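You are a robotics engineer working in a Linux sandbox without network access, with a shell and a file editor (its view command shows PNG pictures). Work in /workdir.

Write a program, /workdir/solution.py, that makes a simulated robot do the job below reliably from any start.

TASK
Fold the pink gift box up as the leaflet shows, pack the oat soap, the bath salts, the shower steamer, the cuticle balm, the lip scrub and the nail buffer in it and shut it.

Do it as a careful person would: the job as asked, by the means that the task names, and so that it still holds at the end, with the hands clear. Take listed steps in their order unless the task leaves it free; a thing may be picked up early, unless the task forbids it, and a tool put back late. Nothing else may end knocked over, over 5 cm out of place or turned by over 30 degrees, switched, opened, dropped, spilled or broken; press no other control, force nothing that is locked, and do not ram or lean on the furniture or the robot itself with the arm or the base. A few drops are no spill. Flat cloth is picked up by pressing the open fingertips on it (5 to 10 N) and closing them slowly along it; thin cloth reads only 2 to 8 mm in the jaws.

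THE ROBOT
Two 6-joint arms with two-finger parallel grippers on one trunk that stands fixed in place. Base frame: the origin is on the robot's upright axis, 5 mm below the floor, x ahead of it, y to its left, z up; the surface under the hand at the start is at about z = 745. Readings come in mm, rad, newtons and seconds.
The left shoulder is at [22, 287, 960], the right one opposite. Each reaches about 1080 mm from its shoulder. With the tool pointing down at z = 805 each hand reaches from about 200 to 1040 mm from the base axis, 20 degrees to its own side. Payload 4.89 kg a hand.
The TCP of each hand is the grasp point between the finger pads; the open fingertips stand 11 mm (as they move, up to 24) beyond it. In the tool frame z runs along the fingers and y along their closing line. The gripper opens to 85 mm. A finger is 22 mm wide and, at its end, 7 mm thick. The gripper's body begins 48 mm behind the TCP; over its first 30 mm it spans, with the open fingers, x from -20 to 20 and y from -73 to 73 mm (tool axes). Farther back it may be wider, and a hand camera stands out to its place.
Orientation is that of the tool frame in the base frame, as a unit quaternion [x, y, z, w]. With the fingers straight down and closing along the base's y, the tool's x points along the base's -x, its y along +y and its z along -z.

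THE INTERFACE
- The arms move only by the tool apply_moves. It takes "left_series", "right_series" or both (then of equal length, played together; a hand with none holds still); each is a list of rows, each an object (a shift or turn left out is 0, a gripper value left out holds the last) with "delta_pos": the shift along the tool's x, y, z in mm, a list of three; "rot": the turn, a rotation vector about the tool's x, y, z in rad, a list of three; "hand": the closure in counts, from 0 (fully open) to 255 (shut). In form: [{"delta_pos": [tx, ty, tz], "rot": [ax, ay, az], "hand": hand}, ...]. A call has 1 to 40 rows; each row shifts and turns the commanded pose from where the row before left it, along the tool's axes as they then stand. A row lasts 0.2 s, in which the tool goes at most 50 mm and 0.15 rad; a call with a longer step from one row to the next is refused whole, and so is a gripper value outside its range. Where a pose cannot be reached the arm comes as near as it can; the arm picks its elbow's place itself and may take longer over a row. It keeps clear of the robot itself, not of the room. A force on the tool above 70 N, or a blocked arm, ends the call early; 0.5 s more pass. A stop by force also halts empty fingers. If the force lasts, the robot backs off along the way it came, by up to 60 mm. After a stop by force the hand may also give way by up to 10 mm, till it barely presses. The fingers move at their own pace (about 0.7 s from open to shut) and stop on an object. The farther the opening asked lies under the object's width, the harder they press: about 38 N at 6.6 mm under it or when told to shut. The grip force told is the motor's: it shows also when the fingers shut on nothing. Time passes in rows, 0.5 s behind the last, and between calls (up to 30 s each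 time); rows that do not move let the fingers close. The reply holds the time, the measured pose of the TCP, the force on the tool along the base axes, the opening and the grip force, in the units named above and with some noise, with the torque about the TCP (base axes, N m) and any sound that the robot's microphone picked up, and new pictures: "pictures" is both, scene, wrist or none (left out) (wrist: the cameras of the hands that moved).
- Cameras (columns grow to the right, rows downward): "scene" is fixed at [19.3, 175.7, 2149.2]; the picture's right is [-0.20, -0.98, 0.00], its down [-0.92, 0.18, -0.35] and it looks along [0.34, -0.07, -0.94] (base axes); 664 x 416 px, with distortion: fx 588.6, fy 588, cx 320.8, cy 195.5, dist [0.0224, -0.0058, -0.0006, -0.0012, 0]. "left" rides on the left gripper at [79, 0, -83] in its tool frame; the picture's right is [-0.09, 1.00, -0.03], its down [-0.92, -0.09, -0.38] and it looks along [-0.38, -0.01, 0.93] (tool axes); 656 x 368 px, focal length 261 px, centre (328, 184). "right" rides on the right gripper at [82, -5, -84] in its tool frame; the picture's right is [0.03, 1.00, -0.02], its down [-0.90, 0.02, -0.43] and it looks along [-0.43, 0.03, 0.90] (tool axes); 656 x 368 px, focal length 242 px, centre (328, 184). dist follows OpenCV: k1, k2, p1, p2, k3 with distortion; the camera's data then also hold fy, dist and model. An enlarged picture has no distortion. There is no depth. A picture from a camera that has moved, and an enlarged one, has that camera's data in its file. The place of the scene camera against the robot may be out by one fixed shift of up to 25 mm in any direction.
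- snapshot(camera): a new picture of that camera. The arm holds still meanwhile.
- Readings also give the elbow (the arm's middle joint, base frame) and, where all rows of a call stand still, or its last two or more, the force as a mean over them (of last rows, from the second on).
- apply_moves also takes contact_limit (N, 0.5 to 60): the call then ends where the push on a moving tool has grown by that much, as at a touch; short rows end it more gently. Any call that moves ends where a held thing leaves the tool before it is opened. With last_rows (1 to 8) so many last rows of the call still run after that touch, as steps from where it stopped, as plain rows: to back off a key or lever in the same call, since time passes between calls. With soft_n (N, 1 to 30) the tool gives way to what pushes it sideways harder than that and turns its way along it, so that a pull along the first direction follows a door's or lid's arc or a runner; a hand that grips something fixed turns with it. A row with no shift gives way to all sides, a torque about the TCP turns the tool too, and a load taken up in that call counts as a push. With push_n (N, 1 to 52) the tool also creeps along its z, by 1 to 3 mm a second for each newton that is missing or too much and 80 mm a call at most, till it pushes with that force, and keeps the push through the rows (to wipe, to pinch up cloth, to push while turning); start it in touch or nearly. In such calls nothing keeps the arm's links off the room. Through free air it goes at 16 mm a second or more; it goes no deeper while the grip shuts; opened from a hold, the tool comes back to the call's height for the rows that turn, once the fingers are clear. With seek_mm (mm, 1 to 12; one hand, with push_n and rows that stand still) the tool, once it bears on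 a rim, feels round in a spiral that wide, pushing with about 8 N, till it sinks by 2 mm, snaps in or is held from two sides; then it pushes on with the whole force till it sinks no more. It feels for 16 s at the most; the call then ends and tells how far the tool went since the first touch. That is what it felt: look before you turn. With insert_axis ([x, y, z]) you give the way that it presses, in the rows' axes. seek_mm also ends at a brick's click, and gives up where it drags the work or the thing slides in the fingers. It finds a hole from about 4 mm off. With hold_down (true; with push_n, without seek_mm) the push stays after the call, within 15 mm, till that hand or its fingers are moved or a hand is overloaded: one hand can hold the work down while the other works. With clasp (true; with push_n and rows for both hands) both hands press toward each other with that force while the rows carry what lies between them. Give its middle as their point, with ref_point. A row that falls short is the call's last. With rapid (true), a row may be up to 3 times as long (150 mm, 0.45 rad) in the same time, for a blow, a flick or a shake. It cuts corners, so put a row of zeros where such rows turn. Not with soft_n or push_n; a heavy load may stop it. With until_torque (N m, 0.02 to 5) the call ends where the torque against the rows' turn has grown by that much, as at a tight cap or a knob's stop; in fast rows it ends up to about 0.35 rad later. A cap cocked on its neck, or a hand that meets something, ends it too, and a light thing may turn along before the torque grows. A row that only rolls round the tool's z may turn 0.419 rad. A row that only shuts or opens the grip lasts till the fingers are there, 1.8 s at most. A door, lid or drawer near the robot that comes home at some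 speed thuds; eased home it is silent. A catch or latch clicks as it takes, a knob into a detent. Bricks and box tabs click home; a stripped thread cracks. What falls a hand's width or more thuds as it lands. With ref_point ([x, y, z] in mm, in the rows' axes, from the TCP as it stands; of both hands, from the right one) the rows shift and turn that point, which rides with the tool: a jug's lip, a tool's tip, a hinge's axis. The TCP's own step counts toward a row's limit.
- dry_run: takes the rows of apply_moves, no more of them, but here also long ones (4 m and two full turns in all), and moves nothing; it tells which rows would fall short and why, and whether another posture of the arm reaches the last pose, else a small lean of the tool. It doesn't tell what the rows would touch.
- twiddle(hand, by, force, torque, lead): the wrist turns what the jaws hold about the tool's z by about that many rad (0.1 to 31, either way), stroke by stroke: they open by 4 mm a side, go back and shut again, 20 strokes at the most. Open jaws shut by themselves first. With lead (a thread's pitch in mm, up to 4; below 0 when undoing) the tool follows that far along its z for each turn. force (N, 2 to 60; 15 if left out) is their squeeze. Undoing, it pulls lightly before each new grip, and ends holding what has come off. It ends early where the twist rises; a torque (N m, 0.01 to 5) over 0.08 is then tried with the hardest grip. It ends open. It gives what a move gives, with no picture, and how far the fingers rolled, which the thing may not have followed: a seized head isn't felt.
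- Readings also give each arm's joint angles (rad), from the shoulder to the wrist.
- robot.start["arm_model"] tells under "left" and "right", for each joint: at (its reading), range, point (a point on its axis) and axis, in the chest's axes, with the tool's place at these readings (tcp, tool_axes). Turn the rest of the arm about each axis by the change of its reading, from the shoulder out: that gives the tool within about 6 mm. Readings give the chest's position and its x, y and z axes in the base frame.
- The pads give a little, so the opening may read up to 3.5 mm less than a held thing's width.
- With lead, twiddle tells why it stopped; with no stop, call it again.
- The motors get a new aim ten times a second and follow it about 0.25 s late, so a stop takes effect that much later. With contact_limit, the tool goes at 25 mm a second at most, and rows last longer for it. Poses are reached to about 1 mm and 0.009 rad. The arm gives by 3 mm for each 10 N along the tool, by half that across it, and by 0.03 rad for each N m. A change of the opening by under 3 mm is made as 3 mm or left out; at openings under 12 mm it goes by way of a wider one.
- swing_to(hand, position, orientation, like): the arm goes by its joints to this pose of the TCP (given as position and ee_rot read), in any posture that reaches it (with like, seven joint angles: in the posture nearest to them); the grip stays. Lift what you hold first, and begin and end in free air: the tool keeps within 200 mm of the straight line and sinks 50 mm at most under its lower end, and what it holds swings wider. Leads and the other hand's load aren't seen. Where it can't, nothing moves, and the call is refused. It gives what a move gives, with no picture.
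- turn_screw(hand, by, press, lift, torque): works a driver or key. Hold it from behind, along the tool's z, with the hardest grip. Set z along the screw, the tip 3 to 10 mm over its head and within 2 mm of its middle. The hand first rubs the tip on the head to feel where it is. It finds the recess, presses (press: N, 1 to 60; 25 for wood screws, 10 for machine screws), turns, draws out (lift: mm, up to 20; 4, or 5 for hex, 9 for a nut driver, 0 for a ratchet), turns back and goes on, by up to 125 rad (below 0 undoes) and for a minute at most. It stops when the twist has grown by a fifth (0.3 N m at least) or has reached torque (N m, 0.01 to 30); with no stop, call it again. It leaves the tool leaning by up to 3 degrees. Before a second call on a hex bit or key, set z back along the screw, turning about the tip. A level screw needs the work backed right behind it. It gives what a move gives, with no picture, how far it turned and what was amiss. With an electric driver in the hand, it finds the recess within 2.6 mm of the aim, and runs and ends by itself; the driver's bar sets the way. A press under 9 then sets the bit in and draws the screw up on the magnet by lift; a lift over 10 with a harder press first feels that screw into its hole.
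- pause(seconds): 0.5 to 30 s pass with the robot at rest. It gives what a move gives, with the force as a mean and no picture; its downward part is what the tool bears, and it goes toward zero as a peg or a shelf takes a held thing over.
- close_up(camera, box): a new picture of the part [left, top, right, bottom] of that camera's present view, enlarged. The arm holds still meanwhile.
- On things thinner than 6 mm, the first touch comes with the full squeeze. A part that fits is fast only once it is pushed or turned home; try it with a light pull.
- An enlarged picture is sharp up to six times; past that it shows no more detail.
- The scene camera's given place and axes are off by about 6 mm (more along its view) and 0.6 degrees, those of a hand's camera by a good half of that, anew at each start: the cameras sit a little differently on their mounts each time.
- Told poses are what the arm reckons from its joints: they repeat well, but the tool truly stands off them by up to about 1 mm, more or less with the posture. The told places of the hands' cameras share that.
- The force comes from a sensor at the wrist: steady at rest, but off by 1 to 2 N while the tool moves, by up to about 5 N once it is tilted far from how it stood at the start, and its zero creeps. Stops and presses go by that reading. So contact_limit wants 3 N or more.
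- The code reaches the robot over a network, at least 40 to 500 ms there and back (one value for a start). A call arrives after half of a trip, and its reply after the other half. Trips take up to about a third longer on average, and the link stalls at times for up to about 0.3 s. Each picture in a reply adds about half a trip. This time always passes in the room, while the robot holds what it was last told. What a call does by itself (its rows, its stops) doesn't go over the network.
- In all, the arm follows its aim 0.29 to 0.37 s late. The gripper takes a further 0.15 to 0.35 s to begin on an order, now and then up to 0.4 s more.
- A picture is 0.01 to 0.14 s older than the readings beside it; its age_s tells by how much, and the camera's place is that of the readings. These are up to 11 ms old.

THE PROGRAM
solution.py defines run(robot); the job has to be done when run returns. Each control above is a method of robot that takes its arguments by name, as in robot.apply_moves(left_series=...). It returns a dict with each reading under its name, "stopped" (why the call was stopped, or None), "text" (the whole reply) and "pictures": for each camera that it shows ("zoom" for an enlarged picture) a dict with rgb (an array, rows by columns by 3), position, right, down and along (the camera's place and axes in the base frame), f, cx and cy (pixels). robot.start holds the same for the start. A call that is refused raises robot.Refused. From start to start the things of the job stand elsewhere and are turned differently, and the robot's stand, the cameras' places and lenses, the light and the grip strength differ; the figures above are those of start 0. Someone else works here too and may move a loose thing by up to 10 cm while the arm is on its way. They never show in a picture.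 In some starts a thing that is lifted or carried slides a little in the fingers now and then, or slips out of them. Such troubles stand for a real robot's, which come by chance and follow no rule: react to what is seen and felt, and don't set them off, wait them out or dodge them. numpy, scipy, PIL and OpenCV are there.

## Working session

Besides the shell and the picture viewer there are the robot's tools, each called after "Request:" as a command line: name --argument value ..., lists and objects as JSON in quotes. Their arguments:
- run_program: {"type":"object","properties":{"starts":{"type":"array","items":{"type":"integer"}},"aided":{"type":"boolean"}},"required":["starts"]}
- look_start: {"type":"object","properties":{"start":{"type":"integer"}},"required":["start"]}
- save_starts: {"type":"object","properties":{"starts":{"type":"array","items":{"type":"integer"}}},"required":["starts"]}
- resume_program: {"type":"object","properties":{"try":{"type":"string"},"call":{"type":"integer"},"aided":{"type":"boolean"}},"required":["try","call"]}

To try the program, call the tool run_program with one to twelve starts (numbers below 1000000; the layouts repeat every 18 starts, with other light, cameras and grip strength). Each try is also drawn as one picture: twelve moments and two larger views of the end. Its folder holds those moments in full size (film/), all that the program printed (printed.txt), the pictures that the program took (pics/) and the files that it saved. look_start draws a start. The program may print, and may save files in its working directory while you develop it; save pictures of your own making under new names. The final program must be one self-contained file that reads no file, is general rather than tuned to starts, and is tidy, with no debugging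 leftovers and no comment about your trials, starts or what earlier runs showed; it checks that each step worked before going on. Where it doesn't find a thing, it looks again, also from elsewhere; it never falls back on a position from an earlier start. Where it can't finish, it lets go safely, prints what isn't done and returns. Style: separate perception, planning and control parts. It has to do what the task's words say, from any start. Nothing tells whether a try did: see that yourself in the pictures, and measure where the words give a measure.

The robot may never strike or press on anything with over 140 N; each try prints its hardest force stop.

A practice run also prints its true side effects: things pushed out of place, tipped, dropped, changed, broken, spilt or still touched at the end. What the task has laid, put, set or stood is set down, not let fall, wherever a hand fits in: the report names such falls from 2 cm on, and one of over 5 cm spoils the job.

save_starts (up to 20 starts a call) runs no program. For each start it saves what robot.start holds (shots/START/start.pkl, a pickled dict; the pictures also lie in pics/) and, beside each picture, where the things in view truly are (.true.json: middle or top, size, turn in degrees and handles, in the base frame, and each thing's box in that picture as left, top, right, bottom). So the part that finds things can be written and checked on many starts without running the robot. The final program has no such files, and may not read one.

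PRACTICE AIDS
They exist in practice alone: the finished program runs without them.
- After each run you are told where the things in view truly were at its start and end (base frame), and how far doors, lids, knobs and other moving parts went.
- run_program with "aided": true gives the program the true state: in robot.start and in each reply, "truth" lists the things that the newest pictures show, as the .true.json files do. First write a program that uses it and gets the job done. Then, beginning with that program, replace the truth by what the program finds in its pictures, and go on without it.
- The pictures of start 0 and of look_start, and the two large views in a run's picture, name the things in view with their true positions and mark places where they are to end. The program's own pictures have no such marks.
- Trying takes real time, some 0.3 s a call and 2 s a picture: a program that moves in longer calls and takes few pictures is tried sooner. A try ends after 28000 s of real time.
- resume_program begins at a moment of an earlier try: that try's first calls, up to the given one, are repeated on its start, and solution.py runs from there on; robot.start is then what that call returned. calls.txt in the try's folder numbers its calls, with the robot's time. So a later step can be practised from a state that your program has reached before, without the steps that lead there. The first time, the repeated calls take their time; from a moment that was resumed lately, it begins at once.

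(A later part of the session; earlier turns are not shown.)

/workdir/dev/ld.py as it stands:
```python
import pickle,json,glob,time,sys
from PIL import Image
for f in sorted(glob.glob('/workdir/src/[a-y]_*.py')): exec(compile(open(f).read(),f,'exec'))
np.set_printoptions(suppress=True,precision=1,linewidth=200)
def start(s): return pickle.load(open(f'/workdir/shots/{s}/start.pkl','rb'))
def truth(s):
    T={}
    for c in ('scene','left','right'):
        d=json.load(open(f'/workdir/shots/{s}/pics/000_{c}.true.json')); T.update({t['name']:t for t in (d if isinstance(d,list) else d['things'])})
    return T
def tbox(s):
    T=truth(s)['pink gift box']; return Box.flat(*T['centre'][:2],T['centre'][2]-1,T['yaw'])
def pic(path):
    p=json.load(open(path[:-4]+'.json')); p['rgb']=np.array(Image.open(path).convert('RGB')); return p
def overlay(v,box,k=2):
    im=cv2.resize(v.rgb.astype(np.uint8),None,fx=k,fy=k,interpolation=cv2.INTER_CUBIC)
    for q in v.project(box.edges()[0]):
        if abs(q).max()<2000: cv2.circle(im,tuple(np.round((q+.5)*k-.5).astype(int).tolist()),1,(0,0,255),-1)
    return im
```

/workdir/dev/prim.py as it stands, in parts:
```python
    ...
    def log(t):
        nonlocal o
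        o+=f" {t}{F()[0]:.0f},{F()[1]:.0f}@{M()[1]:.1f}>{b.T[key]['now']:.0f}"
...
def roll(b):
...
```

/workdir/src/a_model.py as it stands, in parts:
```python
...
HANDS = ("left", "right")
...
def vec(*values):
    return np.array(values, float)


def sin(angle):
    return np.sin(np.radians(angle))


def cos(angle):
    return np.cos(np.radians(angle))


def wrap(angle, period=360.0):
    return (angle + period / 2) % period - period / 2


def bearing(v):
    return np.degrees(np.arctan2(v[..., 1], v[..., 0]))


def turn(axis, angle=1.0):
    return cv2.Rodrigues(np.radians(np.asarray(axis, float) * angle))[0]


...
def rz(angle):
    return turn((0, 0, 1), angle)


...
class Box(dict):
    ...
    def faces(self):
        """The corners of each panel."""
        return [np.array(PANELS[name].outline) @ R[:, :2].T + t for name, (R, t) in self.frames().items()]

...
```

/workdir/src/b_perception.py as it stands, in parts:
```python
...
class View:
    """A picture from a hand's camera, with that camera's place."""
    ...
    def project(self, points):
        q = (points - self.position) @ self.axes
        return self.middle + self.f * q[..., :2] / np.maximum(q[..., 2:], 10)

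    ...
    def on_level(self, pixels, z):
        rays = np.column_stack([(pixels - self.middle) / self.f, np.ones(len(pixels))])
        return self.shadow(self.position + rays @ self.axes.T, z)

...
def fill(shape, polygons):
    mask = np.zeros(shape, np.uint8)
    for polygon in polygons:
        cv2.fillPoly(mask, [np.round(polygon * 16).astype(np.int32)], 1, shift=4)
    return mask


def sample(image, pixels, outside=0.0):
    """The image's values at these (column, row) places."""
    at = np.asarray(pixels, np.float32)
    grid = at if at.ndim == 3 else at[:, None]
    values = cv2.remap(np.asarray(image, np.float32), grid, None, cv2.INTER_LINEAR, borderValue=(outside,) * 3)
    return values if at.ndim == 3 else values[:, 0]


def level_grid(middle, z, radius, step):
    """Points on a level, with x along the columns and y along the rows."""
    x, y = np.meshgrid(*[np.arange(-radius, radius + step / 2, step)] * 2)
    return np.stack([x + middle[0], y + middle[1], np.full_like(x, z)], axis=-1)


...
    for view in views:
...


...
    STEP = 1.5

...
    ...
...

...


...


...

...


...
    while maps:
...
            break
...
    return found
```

View /tmp/a.png

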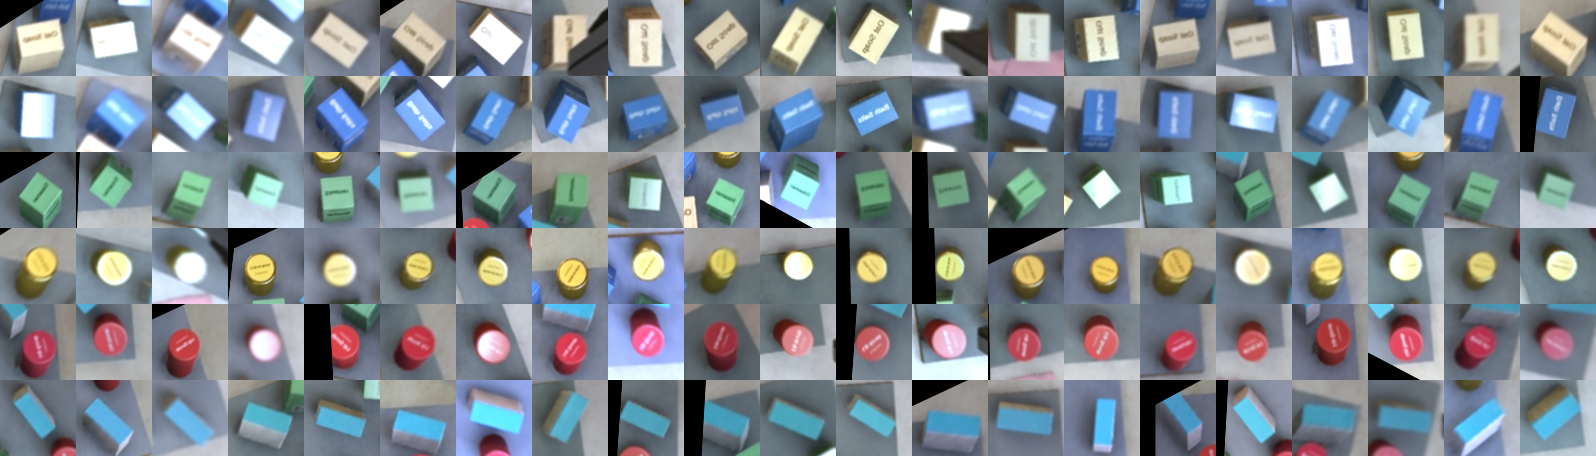

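```bash
cd /workdir/src && cat >> a_model.py <<'E'
class Kind(NamedTuple):
    """A thing's usual size, and its colour against the table as (log red/green, log blue/green)."""
    width: float
    length: float
    height: float
    round: bool
    colour: tuple


KINDS = {
    "oat soap": Kind(38, 54, 22, False, (0.05, -0.16)),
    "bath salts": Kind(36, 50, 25, False, (-0.36, 0.38)),
    "shower steamer": Kind(36, 36, 24, False, (-0.42, -0.22)),
    "cuticle balm": Kind(38, 38, 19, True, (0.08, -0.6)),
    "lip scrub": Kind(40, 40, 22, True, (0.8, 0.14)),
    "nail buffer": Kind(24, 60, 22, False, (-0.7, 0.18)),
}
BOARD = 6.0                                     # the thickness of the board under the things


class Thing(NamedTuple):
    """A thing as seen: the middle of its top, and the bearing of its long side."""
    name: str
    top: np.ndarray
    yaw: float
    scale: float
    score: float

    @property
    def kind(self):
        return KINDS[self.name]

    def rim(self):
        """Points round the top in four runs, and the outward direction at each."""
        if self.kind.round:
            angles = np.arange(0, 360, 360 / 32)
            normals = np.column_stack([cos(angles), sin(angles), 0 * angles])
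            points = normals
        else:
            normals = np.repeat([(1, 0, 0), (0, 1, 0), (-1, 0, 0), (0, -1, 0)], 8, axis=0)
            points = normals + normals[:, [1, 0, 2]] * np.tile(np.linspace(-0.85, 0.85, 8), 4)[:, None]
        half, axes = vec(self.kind.length, self.kind.width, 0) * self.scale / 2, rz(self.yaw)
        return self.top + points * half @ axes.T, normals @ axes.T


E
cat >> b_perception.py <<'E'
def free_depth(views, box):
    """The x up to which the table is free behind the blank: the leaflet's pink drawings stand there."""
    own = max(face[:, 0].max() for face in box.faces())
    nearest = own + 170
    for view in views:
        rows, columns = np.nonzero(cv2.erode(view.pink.astype(np.uint8), np.ones((3, 3))))
        x, y, _ = view.on_level(np.column_stack([columns, rows]), box["z"] + 15).T
        x = np.sort(x[(x > own + 10) & (abs(y - box["y"]) < 300)])
        if len(x) > 20:
            nearest = min(nearest, x[20])
    return max(own, nearest - 45)


class TopView:
    """A view redrawn as from straight above, at the level of the things' tops."""
    STEP = 1.5

    def __init__(self, view, middle, z, radius):
        grid = level_grid(middle, z, radius, self.STEP)
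        self.corner = grid[0, 0]
        pixels = view.project(grid)
        self.seen = cv2.erode(sample(np.ones_like(view.evidence), pixels), np.ones((7, 7))) > 0.99
        self.shade = np.log(sample(view.rgb / view.table, pixels) + 0.04)
        dx, dy = (cv2.Sobel(self.shade, -1, i, 1 - i) for i in (1, 0))
        self.tensor = np.dstack([(a * b).sum(axis=-1) * self.seen for a, b in ((dx, dx), (dx, dy), (dy, dy))])

    def cells(self, points):
        return (points - self.corner)[..., :2] / self.STEP

    @staticmethod
    def edge(tensor, normals):
        """From 0 to 1: how plainly the picture changes across, and not along, an outline."""
        x, y = normals[..., 0], normals[..., 1]
        across = tensor[..., 0] * x * x + 2 * tensor[..., 1] * x * y + tensor[..., 2] * y * y
        strength = np.sqrt(np.maximum(4 * across - 3 * (tensor[..., 0] + tensor[..., 2]), 0))
        return strength / (strength + 0.8)

    def likeness(self, kind):
        """From 0 to 1: how well each cell's colour suits the kind; a glare suits any kind halfway."""
        chroma = self.shade[..., [0, 2]] - self.shade[..., [1]]
        full = np.linalg.norm(kind.colour)
        along, aside = np.moveaxis(chroma @ rz(bearing(vec(*kind.colour)))[:2, :2], -1, 0)
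        hue = np.exp(-(aside / (0.05 + 0.3 * abs(along))) ** 2)
        depth = np.clip(along / (0.5 * full), 0, 1) * np.clip((1.6 * full + 0.2 - along) / 0.12, 0, 1)
        light = np.clip((self.shade.max(axis=-1) + 0.5) / 0.4, 0, 1)
        glare = np.clip((self.shade.min(axis=-1) - 0.2) / 0.2, 0, 1)
        return (np.maximum(hue * depth * light, 0.5 * glare) * self.seen).astype(np.float32)


def spot_thing(tops, name):
    """For each cell, how well a thing of that name fits there at its best turn, and that turn."""
    kind, step = KINDS[name], TopView.STEP
    yaws = vec(0) if kind.round else np.arange(0, 90 if kind.width == kind.length else 180, 10.0)
    scores, counts = 0, 0
    for top in tops:
        likeness, edges, layers = top.likeness(kind), {}, []
        for yaw in yaws:
            points, normals = Thing(name, np.zeros(3), yaw, 1, 0).rim()
            runs = np.zeros((4,) + likeness.shape, np.float32)
            for i, (cell, normal) in enumerate(zip(np.round(points / step).astype(int), normals)):
                key = round(bearing(normal)) % 180
                if key not in edges:
                    edges[key] = cv2.dilate(top.edge(top.tensor, normal).astype(np.float32), np.ones((3, 3)))
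                runs[i // 8] += np.roll(edges[key], (-cell[1], -cell[0]), (0, 1)) / 8
            face = fill((49, 49), [points[:, :2] / step + 24]).astype(np.float32)
            colour = cv2.filter2D(likeness, -1, face / face.sum())
            layers.append(runs.prod(axis=0) ** 0.25 * colour)
        scores, counts = scores + np.array(layers), counts + cv2.erode(top.seen.astype(np.uint8), np.ones((31, 31)))
    scores = scores / np.maximum(counts, 1)
    return scores.max(axis=0), yaws[scores.argmax(axis=0)]


def refine_thing(tops, thing):
    """Climb to the place, turn and size at which the top's rim lies on the sharpest edges."""
    def sharpness(t):
        points, normals = t.rim()
        return sum(top.edge(sample(top.tensor, top.cells(points)), normals).sum() for top in tops)

    for size in (2, 2, 1, 1, 1, 0.5, 0.5):
        changes = size * np.vstack([np.zeros(4), np.eye(4), -np.eye(4)])
        thing = max((thing._replace(top=thing.top + (dx, dy, 0), yaw=thing.yaw + 2 * by,
                                    scale=np.clip(thing.scale + 0.03 * grow, 0.88, 1.12))
                     for dx, dy, by, grow in changes), key=sharpness)
    return thing


def find_things(views, names, middle, level, radius, least=0.2):
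    """The things of these names that lie on that level, within `radius` of `middle`."""
    z = level + np.mean([KINDS[name].height for name in names])
    tops = [TopView(view, middle, z, radius + 40) for view in views]
    grid = level_grid(middle, z, radius + 40, TopView.STEP)
    free = np.linalg.norm(grid[..., :2] - middle[:2], axis=-1) <= radius
    maps, found = {name: spot_thing(tops, name) for name in names}, {}
    while maps:
        name = max(maps, key=lambda n: (maps[n][0] * free).max())
        scores, yaws = maps.pop(name)
        cell = np.unravel_index((scores * free).argmax(), free.shape)
        if scores[cell] * free[cell] < least:
            break
        found[name] = refine_thing(tops, Thing(name, grid[cell], yaws[cell], 1.0, scores[cell]))
        free &= np.linalg.norm(grid - grid[cell], axis=-1) > 28
    return found


E
cat > /tmp/t.py <<'E'
exec(open('/workdir/dev/ld.py').read())
E=[];bad=[]
for s in list(range(20))+[25,31,43,49,1013,50007]:
    T=truth(s); st=start(s); b=tbox(s)
    for c in HANDS:
        v=View(c,st['pictures'][c],np.zeros(6)); t0=time.time()
        F=find_things([v],list(KINDS),b.origin+(0,-350,0),b['z']+6,230,.1)
        for n in KINDS:
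            if n not in T: continue
            t=T[n]; px=v.project(vec(*t['centre'][:2],t['foot_top_z'][1])); vis=25<px[0]<630 and 25<px[1]<215
            if n in F:
                e=np.linalg.norm(F[n].top[:2]-t['centre'][:2]); dy=0 if KINDS[n].round else wrap(F[n].yaw-t['yaw'],90)
                if e<12: E.append((e,abs(dy),F[n].score,abs(F[n].scale*KINDS[n].width-t['size'][0])))
                else: bad.append((s,c[0],n[:4],bool(vis),round(e),round(float(F[n].score),2)))
            elif vis: bad.append((s,c[0],n[:4],'miss'))
np.set_printoptions(precision=2);print(time.time()-t0,len(E),np.percentile(E,[2,10,50,90,98],axis=0).T); print([b for b in bad if b[3] or b[5]>.2])
E
python3 /tmp/t.py
```

```text
0.6963200569152832 169 [[ 0.57  1.56  3.61  8.67 11.22]
 [ 0.    0.    0.    1.    3.64]
 [ 0.22  0.34  0.61  0.71  0.76]
 [ 0.    0.16  0.86  2.2   3.05]]
[(2, 'l', 'show', False, 14, 0.45), (3, 'l', 'cuti', True, 12, 0.7), (6, 'l', 'oat ', False, 26, 0.23), (6, 'l', 'bath', False, 39, 0.22), (6, 'l', 'cuti', True, 15, 0.68), (6, 'r', 'bath', False, 29, 0.23), (6, 'r', 'show', True, 16, 0.12), (10, 'r', 'oat ', False, 22, 0.24), (10, 'r', 'lip ', False, 13, 0.22), (13, 'l', 'bath', False, 231, 0.23), (17, 'l', 'lip ', False, 286, 0.25), (17, 'r', 'lip ', False, 318, 0.28), (18, 'l', 'nail', True, 12, 0.22), (31, 'l', 'oat ', False, 132, 0.21), (31, 'l', 'bath', False, 39, 0.35), (31, 'l', 'lip ', True, 343, 0.46)]
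```

```bash
cd /workdir && ls -la . src dev
```

```text
.:
total 60
drwxr-xr-x  9 agent agent  4096 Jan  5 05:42 .
drwxr-xr-x 22 root  root   4096 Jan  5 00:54 ..
drwxr-xr-x  2 agent agent  4096 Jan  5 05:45 dev
drwxr-xr-x  2 agent agent  4096 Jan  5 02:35 off
drwxr-xr-x  2 agent agent  4096 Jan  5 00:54 pics
drwxr-xr-x 60 agent agent  4096 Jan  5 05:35 runs
drwxr-xr-x 28 agent agent  4096 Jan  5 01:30 shots
-rw-r--r--  1 agent agent 15778 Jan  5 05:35 solution.py
drwxr-xr-x  2 agent agent  4096 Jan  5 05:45 src
drwxr-xr-x  3 agent agent  4096 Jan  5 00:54 start0

dev:
total 68
drwxr-xr-x 2 agent agent 4096 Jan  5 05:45 .
drwxr-xr-x 9 agent agent 4096 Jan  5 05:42 ..
-rw-r--r-- 1 agent agent 7345 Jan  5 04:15 base.py
-rw-r--r-- 1 agent agent 1057 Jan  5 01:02 e1.py
-rw-r--r-- 1 agent agent  770 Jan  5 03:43 e2.py
-rw-r--r-- 1 agent agent 2035 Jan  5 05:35 e3.py
-rw-r--r-- 1 agent agent 2035 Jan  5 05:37 e3_close.py
-rw-r--r-- 1 agent agent  682 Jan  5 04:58 e3_tip.py
-rw-r--r-- 1 agent agent 1217 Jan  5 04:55 kin.py
-rw-r--r-- 1 agent agent 1010 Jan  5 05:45 ld.py
-rwxr-xr-x 1 agent agent   55 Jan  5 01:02 mk.sh
-rw-r--r-- 1 agent agent  489 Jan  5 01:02 mont.py
-rw-r--r-- 1 agent agent 6398 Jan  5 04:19 prim.py
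-rw-r--r-- 1 agent agent 5878 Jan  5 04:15 prim_040.py

src:
total 36
drwxr-xr-x 2 agent agent  4096 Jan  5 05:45 .
drwxr-xr-x 9 agent agent  4096 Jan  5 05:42 ..
-rw-r--r-- 1 agent agent  8618 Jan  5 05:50 a_model.py
-rw-r--r-- 1 agent agent 13146 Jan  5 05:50 b_perception.py
```

```bash
cd /workdir && cat src/a_model.py
```

```text
"""Fold a gift box from its flat blank, pack six things in it and shut it.

The parts: geometry (frames, the box, the things), perception (hand cameras),
planning (reach, clearance, which hand does what), control (moves, touch) and the job.
Lengths are in mm, angles in degrees, forces in newtons.

The box's frame has its origin on the table under the middle of the floor, y toward
the lid and x toward the side wall that is farther from the robot.
"""
import itertools
import re
from typing import Callable, NamedTuple, Optional

import cv2
import numpy as np
from scipy.optimize import least_squares
from scipy.spatial.transform import Rotation


# ======================================================================== geometry

HANDS = ("left", "right")
OTHER = {"left": "right", "right": "left"}
DOWN = np.diag([-1.0, 1.0, -1.0])
TIP = 24.0              # the shut fingertips, beyond the TCP
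FINGER = 11.0           # half a finger's width
OPEN = 85.0


class Failure(Exception):
    """A step of the job could not be done."""


def vec(*values):
    return np.array(values, float)


def sin(angle):
    return np.sin(np.radians(angle))


def cos(angle):
    return np.cos(np.radians(angle))


def wrap(angle, period=360.0):
    return (angle + period / 2) % period - period / 2


def bearing(v):
    return np.degrees(np.arctan2(v[..., 1], v[..., 0]))


def turn(axis, angle=1.0):
    return cv2.Rodrigues(np.radians(np.asarray(axis, float) * angle))[0]


def rx(angle):
    return turn((1, 0, 0), angle)


def ry(angle):
    return turn((0, 1, 0), angle)


def rz(angle):
    return turn((0, 0, 1), angle)


def lean(toward, angle):
    """The turn that leans an upright hand's wrist toward that bearing."""
    return turn((-sin(toward), cos(toward), 0), angle)


def tip_reach(gap):
    """How far the fingertips stand beyond the TCP at that opening."""
    return TIP - 13 * (gap / OPEN) ** 2.5


class Pose(NamedTuple):
    """Place and axes of a TCP, and the opening to ask for on the way there."""
    p: np.ndarray
    R: np.ndarray
    gap: Optional[float] = None

    def point(self, at=(0, 0, TIP)):
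        return self.p + self.R @ at

    def shifted(self, by):
        return self._replace(p=self.p + by)

    def raised(self, by):
        return self.shifted(vec(0, 0, by))

    def opened(self, gap):
        return self._replace(gap=gap)


def tool(point, rotation, at=(0, 0, TIP), gap=None):
    """The pose, turned so from straight down, that puts the tool's point `at` on `point`."""
    R = rotation @ DOWN
    return Pose(np.asarray(point, float) - R @ at, R, gap)


CARD = 1.5
HALF_X, HALF_Y, HEIGHT = 95.7, 89.7, 52.3       # the tray, from crease to crease
RIM = HEIGHT + CARD                             # the top of the doubled front wall
LID_X, LID_START, LID_END = 92.3, 141.3, 313.5
FLAP = 44.6                                     # the depth of the lid's wings and tuck flap
SIDES = {"near": -1, "far": 1}
ENDS = {"front": -1, "back": 1}


class Panel(NamedTuple):
    """A piece of the flat blank, with a point of its crease and the way out from there."""
    parent: Optional[str]
    crease: tuple
    outward: tuple
    outline: list


def _blank():
    def band(x, y0, y1, x1=None):
        return [(-x, y0), (x, y0), (x1 or x, y1), (-(x1 or x), y1)]

    panels = {
        "floor": Panel(None, (0, HALF_Y), (0, -1), band(HALF_X, -HALF_Y, HALF_Y)),
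        "front wall": Panel("floor", (0, -HALF_Y), (0, -1), band(97, -HALF_Y, -141.5)),
        "wall top": Panel("front wall", (0, -141.5), (0, -1), band(94, -141.5, -146.8)),
        "inner wall": Panel("wall top", (0, -146.8), (0, -1), band(94, -146.8, -196.8, 91.5)),
        "back wall": Panel(None, (0, HALF_Y), (0, 1), band(96, HALF_Y, LID_START)),
        "lid": Panel("back wall", (0, LID_START), (0, 1), band(LID_X, LID_START, LID_END)),
        "tuck flap": Panel("lid", (0, LID_END), (0, 1), band(89, LID_END, LID_END + FLAP, 77.5)),
    }
    wall = [(HALF_X, -87), (148, -87), (148, 87), (HALF_X, 87)]
    ear = [(98, 87), (147, 87), (147, 127), (137, 146), (98, 146)]
    wing = [(LID_X, 148), (109, 156), (123, 168), (132, 182), (137, 199), (137, 294), (LID_X, 310)]
    for side, sx in SIDES.items():
        panels[f"{side} wall"] = Panel("floor", (sx * HALF_X, 0), (sx, 0), [(sx * x, y) for x, y in wall])
        panels[f"{side} wing"] = Panel("lid", (sx * LID_X, 250), (sx, 0), [(sx * x, y) for x, y in wing])
        for end, sy in ENDS.items():
            panels[f"{side} {end} ear"] = Panel(f"{side} wall", (sx * HALF_X, sy * 87), (0, sy),
                                                [(sx * x, sy * y) for x, y in ear])
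    return panels


def _along_outline(outline, step):
    """Points on a closed outline, and the outline's direction at each."""
    points, directions = [], []
    for a, b in zip(np.array(outline, float), np.roll(outline, -1, axis=0)):
        length = np.linalg.norm(b - a)
        count = max(1, round(length / step))
        points += [a + (b - a) * (i + 0.5) / count for i in range(count)]
        directions += [(b - a) / length] * count
    return np.array(points), np.array(directions)


PANELS = _blank()
EDGES = {name: _along_outline(panel.outline, 6) for name, panel in PANELS.items()}
PLACE = ("x", "y", "yaw")


class Box(dict):
    """The box's state: its place (x, y, z, yaw) and how far each panel is folded."""

    @classmethod
    def flat(cls, x, y, z, yaw):
        return cls(dict.fromkeys(PANELS, 0.0), x=x, y=y, z=z, yaw=yaw)

    def but(self, changes):
        return Box({**self, **dict(changes)})

    @property
    def origin(self):
        return vec(self["x"], self["y"], self["z"])

    @property
    def axes(self):
        return rz(self["yaw"])

    def point(self, local):
        return self.origin + np.asarray(local, float) @ self.axes.T

    def local(self, point):
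        return (point - self.origin) @ self.axes

    def pose(self, local):
        return Pose(self.point(local.p), self.axes @ local.R, local.gap)

    def frames(self):
        """For each panel (R, t): its flat point q lies at R q + t, in the middle of the card."""
        frames = {None: (self.axes, self.point((0, 0, CARD / 2)))}
        for name, panel in PANELS.items():
            R, t = frames[panel.parent]
            fold = turn((panel.outward[1], -panel.outward[0], 0), self[name])
            crease = vec(*panel.crease, 0)
            frames[name] = (R @ fold, t + R @ (crease - fold @ crease))
        del frames[None]
        return frames

    def faces(self):
        """The corners of each panel."""
        return [np.array(PANELS[name].outline) @ R[:, :2].T + t for name, (R, t) in self.frames().items()]

    def edges(self):
        """Points on the edges of the panels' inner faces, and the edges' directions."""
        frames = self.frames().items()
        return (np.vstack([EDGES[name][0] @ R[:, :2].T + t + R[:, 2] * CARD / 2 for name, (R, t) in frames]),
                np.vstack([EDGES[name][1] @ R[:, :2].T for name, (R, _) in frames]))


class Kind(NamedTuple):
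    """A thing's usual size, and its colour against the table as (log red/green, log blue/green)."""
    width: float
    length: float
    height: float
    round: bool
    colour: tuple


KINDS = {
    "oat soap": Kind(38, 54, 22, False, (0.05, -0.16)),
    "bath salts": Kind(36, 50, 25, False, (-0.36, 0.38)),
    "shower steamer": Kind(36, 36, 24, False, (-0.42, -0.22)),
    "cuticle balm": Kind(38, 38, 19, True, (0.08, -0.6)),
    "lip scrub": Kind(40, 40, 22, True, (0.8, 0.14)),
    "nail buffer": Kind(24, 60, 22, False, (-0.7, 0.18)),
}
BOARD = 6.0                                     # the thickness of the board under the things


class Thing(NamedTuple):
    """A thing as seen: the middle of its top, and the bearing of its long side."""
    name: str
    top: np.ndarray
    yaw: float
    scale: float
    score: float

    @property
    def kind(self):
        return KINDS[self.name]

    def rim(self):
        """Points round the top in four runs, and the outward direction at each."""
        if self.kind.round:
            angles = np.arange(0, 360, 360 / 32)
            normals = np.column_stack([cos(angles), sin(angles), 0 * angles])
            points = normals
        else:
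            normals = np.repeat([(1, 0, 0), (0, 1, 0), (-1, 0, 0), (0, -1, 0)], 8, axis=0)
            points = normals + normals[:, [1, 0, 2]] * np.tile(np.linspace(-0.85, 0.85, 8), 4)[:, None]
        half, axes = vec(self.kind.length, self.kind.width, 0) * self.scale / 2, rz(self.yaw)
        return self.top + points * half @ axes.T, normals @ axes.T
```

```bash
cd /workdir && cat src/b_perception.py
```

```text
# ====================================================================== perception

class View:
    """A picture from a hand's camera, with that camera's place."""

    def __init__(self, hand, picture, mount):
        self.hand = hand
        self.f, self.middle = picture["f"], vec(picture["cx"] - 0.5, picture["cy"] - 0.5)
        self.told = vec(*picture["position"]), np.column_stack([picture[k] for k in ("right", "down", "along")])
        self.correct(mount)
        self.rgb = cv2.GaussianBlur(np.asarray(picture["rgb"], np.float32), (0, 0), 0.8)
        red, green, blue = np.moveaxis(np.log(self.rgb + 6), -1, 0)
        pinkness = red + 0.5 * blue - 1.5 * green
        white = np.percentile(self.rgb[..., 1], 90)
        lit = self.rgb[..., 1] > 0.6 * white
        table, card = np.percentile(pinkness[lit], (25, 95))
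        plain = lit & (abs(pinkness - table) < 0.05)
        self.table = np.median(self.rgb[plain], axis=0)
        self.dark = self.rgb.max(axis=-1) < 0.33 * white
        self.pink = (pinkness > table + np.clip((card - table) / 2, 0.07, 0.17)) & ~self.dark
        self.excess = self.rgb @ (vec(1, -1.5, 0.5) / self.table).astype(np.float32)
        self.evidence = np.where(self.dark, 0, np.where(self.pink, 1, -1)).astype(np.float32)

    def correct(self, mount):
        """Allow for the camera's turn and shift on its mount."""
        position, axes = self.told
        self.position, self.axes = position + axes @ mount[3:], axes @ turn(mount[:3])

    def project(self, points):
        q = (points - self.position) @ self.axes
        return self.middle + self.f * q[..., :2] / np.maximum(q[..., 2:], 10)

    def shadow(self, points, z):
        """Where the lines of sight through the points meet the level z."""
        rays = points - self.position
        return self.position + rays * (z - self.position[2]) / np.minimum(rays[..., 2:], -1e-3)

    def on_level(self, pixels, z):
        rays = np.column_stack([(pixels - self.middle) / self.f, np.ones(len(pixels))])
        return self.shadow(self.position + rays @ self.axes.T, z)

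    def silhouette(self, faces):
        return fill(self.pink.shape, [self.project(face) for face in faces])


def fill(shape, polygons):
    mask = np.zeros(shape, np.uint8)
    for polygon in polygons:
        cv2.fillPoly(mask, [np.round(polygon * 16).astype(np.int32)], 1, shift=4)
    return mask


def sample(image, pixels, outside=0.0):
    """The image's values at these (column, row) places."""
    at = np.asarray(pixels, np.float32)
    grid = at if at.ndim == 3 else at[:, None]
    values = cv2.remap(np.asarray(image, np.float32), grid, None, cv2.INTER_LINEAR, borderValue=(outside,) * 3)
    return values if at.ndim == 3 else values[:, 0]


def level_grid(middle, z, radius, step):
    """Points on a level, with x along the columns and y along the rows."""
    x, y = np.meshgrid(*[np.arange(-radius, radius + step / 2, step)] * 2)
    return np.stack([x + middle[0], y + middle[1], np.full_like(x, z)], axis=-1)


def search_box(view, box, radius, turns):
    """The place within that radius and those turns where the box covers the pink best."""
    step, size = 5.0, 460
    evidence = sample(view.evidence, view.project(level_grid(box.origin, box["z"], radius + size, step)))
    best, found = -np.inf, box
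    for by in turns:
        turned = box.but({"yaw": box["yaw"] + by})
        shadows = [(view.shadow(face, box["z"]) - box.origin + size)[:, :2] / step for face in turned.faces()]
        inside = fill((int(2 * size / step) + 1,) * 2, shadows).astype(np.float32)
        template = 2 * inside - cv2.dilate(inside, np.ones((11, 11)))
        _, score, _, at = cv2.minMaxLoc(cv2.matchTemplate(evidence, template, cv2.TM_CCORR))
        if score > best:
            best, found = score, turned.but(zip("xy", box.origin[:2] + vec(*at) * step - radius))
    return found


def search_fold(view, box, name, low, high):
    """The fold of one panel, between those angles, with which the box covers the pink best."""
    def score(angle):
        mask = view.silhouette(box.but({name: angle}).faces())
        return view.evidence[mask > 0].sum() - 3 * abs(angle - box[name])

    return box.but({name: max(np.arange(low, high + 1, 4.0), key=score)})


class Match(NamedTuple):
    """Points of the box's outline and the pink edge that a view shows at each."""
    view: View
    index: np.ndarray
    pixels: np.ndarray
    normals: np.ndarray
    expected: int

    def errors(self, points):
        return np.sum((self.view.project(points[self.index]) - self.pixels) * self.normals, axis=1)


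def match_outline(view, box, reach):
    """Look for the pink's edge within `reach` pixels of each point on the box's silhouette."""
    points, directions = box.edges()
    pixels = view.project(points)
    normals = (view.project(points + directions) - pixels) @ [[0, 1], [-1, 0]]
    normals /= np.maximum(np.linalg.norm(normals, axis=1, keepdims=True), 1e-6)
    mask = view.silhouette(box.faces())
    normals[sample(mask, pixels + 3 * normals) > 0.5] *= -1
    outer = pixels[:, None] + normals[:, None] * vec(2, 4, 6)[:, None]
    index = np.flatnonzero((sample(mask | view.dark, outer, 1).max(axis=1) < 0.3)
                           & (sample(mask & ~view.dark, pixels - 3 * normals) > 0.7))
    if len(index) == 0:
        return Match(view, index, pixels[index], normals[index], 0)
    pixels, normals = pixels[index], normals[index]
    offsets = np.arange(-reach, reach + 0.1, 0.5)

    def across(image, shift):
        return sample(image, pixels[:, None] + normals[:, None] * (offsets + shift)[:, None])

    drop = across(view.excess, -1) - across(view.excess, 1)
    edge = (across(view.evidence, -2.5) > 0.5) & (across(view.evidence, 3) < -0.5) & (drop > 0.015)
    peak = np.argmax(np.where(edge, drop * (1 - 0.5 * abs(offsets) / reach), 0), axis=1)
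    weights = np.maximum(drop, 1e-6) ** 2 * (abs(offsets - offsets[peak, None]) <= 1.5)
    found = pixels + normals * (weights @ offsets / weights.sum(axis=1))[:, None]
    good = edge.any(axis=1)
    return Match(view, index[good], found[good], normals[good], len(index))


class Fit(NamedTuple):
    box: Box
    mounts: dict
    points: int
    share: float

    @property
    def good(self):
        return self.points >= 40 and self.share >= 0.6


MOUNT_SPREAD = vec(0.4, 0.4, 0.4, 4, 4, 4)


def fit_outline(views, box, spreads, mounts=None):
    """Fit the figures named in `spreads` to the views, and the cameras' mounts if given."""
    names, hands = list(spreads), list(mounts or ())
    prior = np.concatenate([[box[name] for name in names], np.zeros(6 * len(hands))])
    spread = np.concatenate([list(spreads.values())] + [MOUNT_SPREAD] * len(hands))
    values = np.concatenate([prior[:len(names)]] + [mounts[hand] for hand in hands])

    def unpack(v):
        fitted = dict(zip(hands, v[len(names):].reshape(-1, 6)))
        for view in views:
            if view.hand in fitted:
                view.correct(fitted[view.hand])
        return box.but(zip(names, v)), fitted

    def errors(v, matches):
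        points = unpack(v)[0].edges()[0]
        return np.concatenate([match.errors(points) for match in matches])

    def residuals(v, matches):
        e = errors(v, matches)
        return np.concatenate([np.sign(e) * np.sqrt(np.log1p(e ** 2)), (v - prior) / spread])

    for reach in (14, 8, 4):
        matches = [match_outline(view, unpack(values)[0], reach) for view in views]
        values = least_squares(residuals, values, args=(matches,), x_scale=spread, max_nfev=15).x
    near = int(np.sum(abs(errors(values, matches)) < 2))
    return Fit(*unpack(values), near, near / max(1, sum(match.expected for match in matches)))


def free_depth(views, box):
    """The x up to which the table is free behind the blank: the leaflet's pink drawings stand there."""
    own = max(face[:, 0].max() for face in box.faces())
    nearest = own + 170
    for view in views:
        rows, columns = np.nonzero(cv2.erode(view.pink.astype(np.uint8), np.ones((3, 3))))
        x, y, _ = view.on_level(np.column_stack([columns, rows]), box["z"] + 15).T
        x = np.sort(x[(x > own + 10) & (abs(y - box["y"]) < 300)])
        if len(x) > 20:
            nearest = min(nearest, x[20])
    return max(own, nearest - 45)


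class TopView:
    """A view redrawn as from straight above, at the level of the things' tops."""
    STEP = 1.5

    def __init__(self, view, middle, z, radius):
        grid = level_grid(middle, z, radius, self.STEP)
        self.corner = grid[0, 0]
        pixels = view.project(grid)
        self.seen = cv2.erode(sample(np.ones_like(view.evidence), pixels), np.ones((7, 7))) > 0.99
        self.shade = np.log(sample(view.rgb / view.table, pixels) + 0.04)
        dx, dy = (cv2.Sobel(self.shade, -1, i, 1 - i) for i in (1, 0))
        self.tensor = np.dstack([(a * b).sum(axis=-1) * self.seen for a, b in ((dx, dx), (dx, dy), (dy, dy))])

    def cells(self, points):
        return (points - self.corner)[..., :2] / self.STEP

    @staticmethod
    def edge(tensor, normals):
        """From 0 to 1: how plainly the picture changes across, and not along, an outline."""
        x, y = normals[..., 0], normals[..., 1]
        across = tensor[..., 0] * x * x + 2 * tensor[..., 1] * x * y + tensor[..., 2] * y * y
        strength = np.sqrt(np.maximum(4 * across - 3 * (tensor[..., 0] + tensor[..., 2]), 0))
        return strength / (strength + 0.8)

    def likeness(self, kind):
        """From 0 to 1: how well each cell's colour suits the kind; a glare suits any kind halfway."""
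        chroma = self.shade[..., [0, 2]] - self.shade[..., [1]]
        full = np.linalg.norm(kind.colour)
        along, aside = np.moveaxis(chroma @ rz(bearing(vec(*kind.colour)))[:2, :2], -1, 0)
        hue = np.exp(-(aside / (0.05 + 0.3 * abs(along))) ** 2)
        depth = np.clip(along / (0.5 * full), 0, 1) * np.clip((1.6 * full + 0.2 - along) / 0.12, 0, 1)
        light = np.clip((self.shade.max(axis=-1) + 0.5) / 0.4, 0, 1)
        glare = np.clip((self.shade.min(axis=-1) - 0.2) / 0.2, 0, 1)
        return (np.maximum(hue * depth * light, 0.5 * glare) * self.seen).astype(np.float32)


def spot_thing(tops, name):
    """For each cell, how well a thing of that name fits there at its best turn, and that turn."""
    kind, step = KINDS[name], TopView.STEP
    yaws = vec(0) if kind.round else np.arange(0, 90 if kind.width == kind.length else 180, 10.0)
    scores, counts = 0, 0
    for top in tops:
        likeness, edges, layers = top.likeness(kind), {}, []
        for yaw in yaws:
            points, normals = Thing(name, np.zeros(3), yaw, 1, 0).rim()
            runs = np.zeros((4,) + likeness.shape, np.float32)
            for i, (cell, normal) in enumerate(zip(np.round(points / step).astype(int), normals)):
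                key = round(bearing(normal)) % 180
                if key not in edges:
                    edges[key] = cv2.dilate(top.edge(top.tensor, normal).astype(np.float32), np.ones((3, 3)))
                runs[i // 8] += np.roll(edges[key], (-cell[1], -cell[0]), (0, 1)) / 8
            face = fill((49, 49), [points[:, :2] / step + 24]).astype(np.float32)
            colour = cv2.filter2D(likeness, -1, face / face.sum())
            layers.append(runs.prod(axis=0) ** 0.25 * colour)
        scores, counts = scores + np.array(layers), counts + cv2.erode(top.seen.astype(np.uint8), np.ones((31, 31)))
    scores = scores / np.maximum(counts, 1)
    return scores.max(axis=0), yaws[scores.argmax(axis=0)]


def refine_thing(tops, thing):
    """Climb to the place, turn and size at which the top's rim lies on the sharpest edges."""
    def sharpness(t):
        points, normals = t.rim()
        return sum(top.edge(sample(top.tensor, top.cells(points)), normals).sum() for top in tops)

    for size in (2, 2, 1, 1, 1, 0.5, 0.5):
        changes = size * np.vstack([np.zeros(4), np.eye(4), -np.eye(4)])
        thing = max((thing._replace(top=thing.top + (dx, dy, 0), yaw=thing.yaw + 2 * by,
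                                    scale=np.clip(thing.scale + 0.03 * grow, 0.88, 1.12))
                     for dx, dy, by, grow in changes), key=sharpness)
    return thing


def find_things(views, names, middle, level, radius, least=0.2):
    """The things of these names that lie on that level, within `radius` of `middle`."""
    z = level + np.mean([KINDS[name].height for name in names])
    tops = [TopView(view, middle, z, radius + 40) for view in views]
    grid = level_grid(middle, z, radius + 40, TopView.STEP)
    free = np.linalg.norm(grid[..., :2] - middle[:2], axis=-1) <= radius
    maps, found = {name: spot_thing(tops, name) for name in names}, {}
    while maps:
        name = max(maps, key=lambda n: (maps[n][0] * free).max())
        scores, yaws = maps.pop(name)
        cell = np.unravel_index((scores * free).argmax(), free.shape)
        if scores[cell] * free[cell] < least:
            break
        found[name] = refine_thing(tops, Thing(name, grid[cell], yaws[cell], 1.0, scores[cell]))
        free &= np.linalg.norm(grid - grid[cell], axis=-1) > 28
    return found
```

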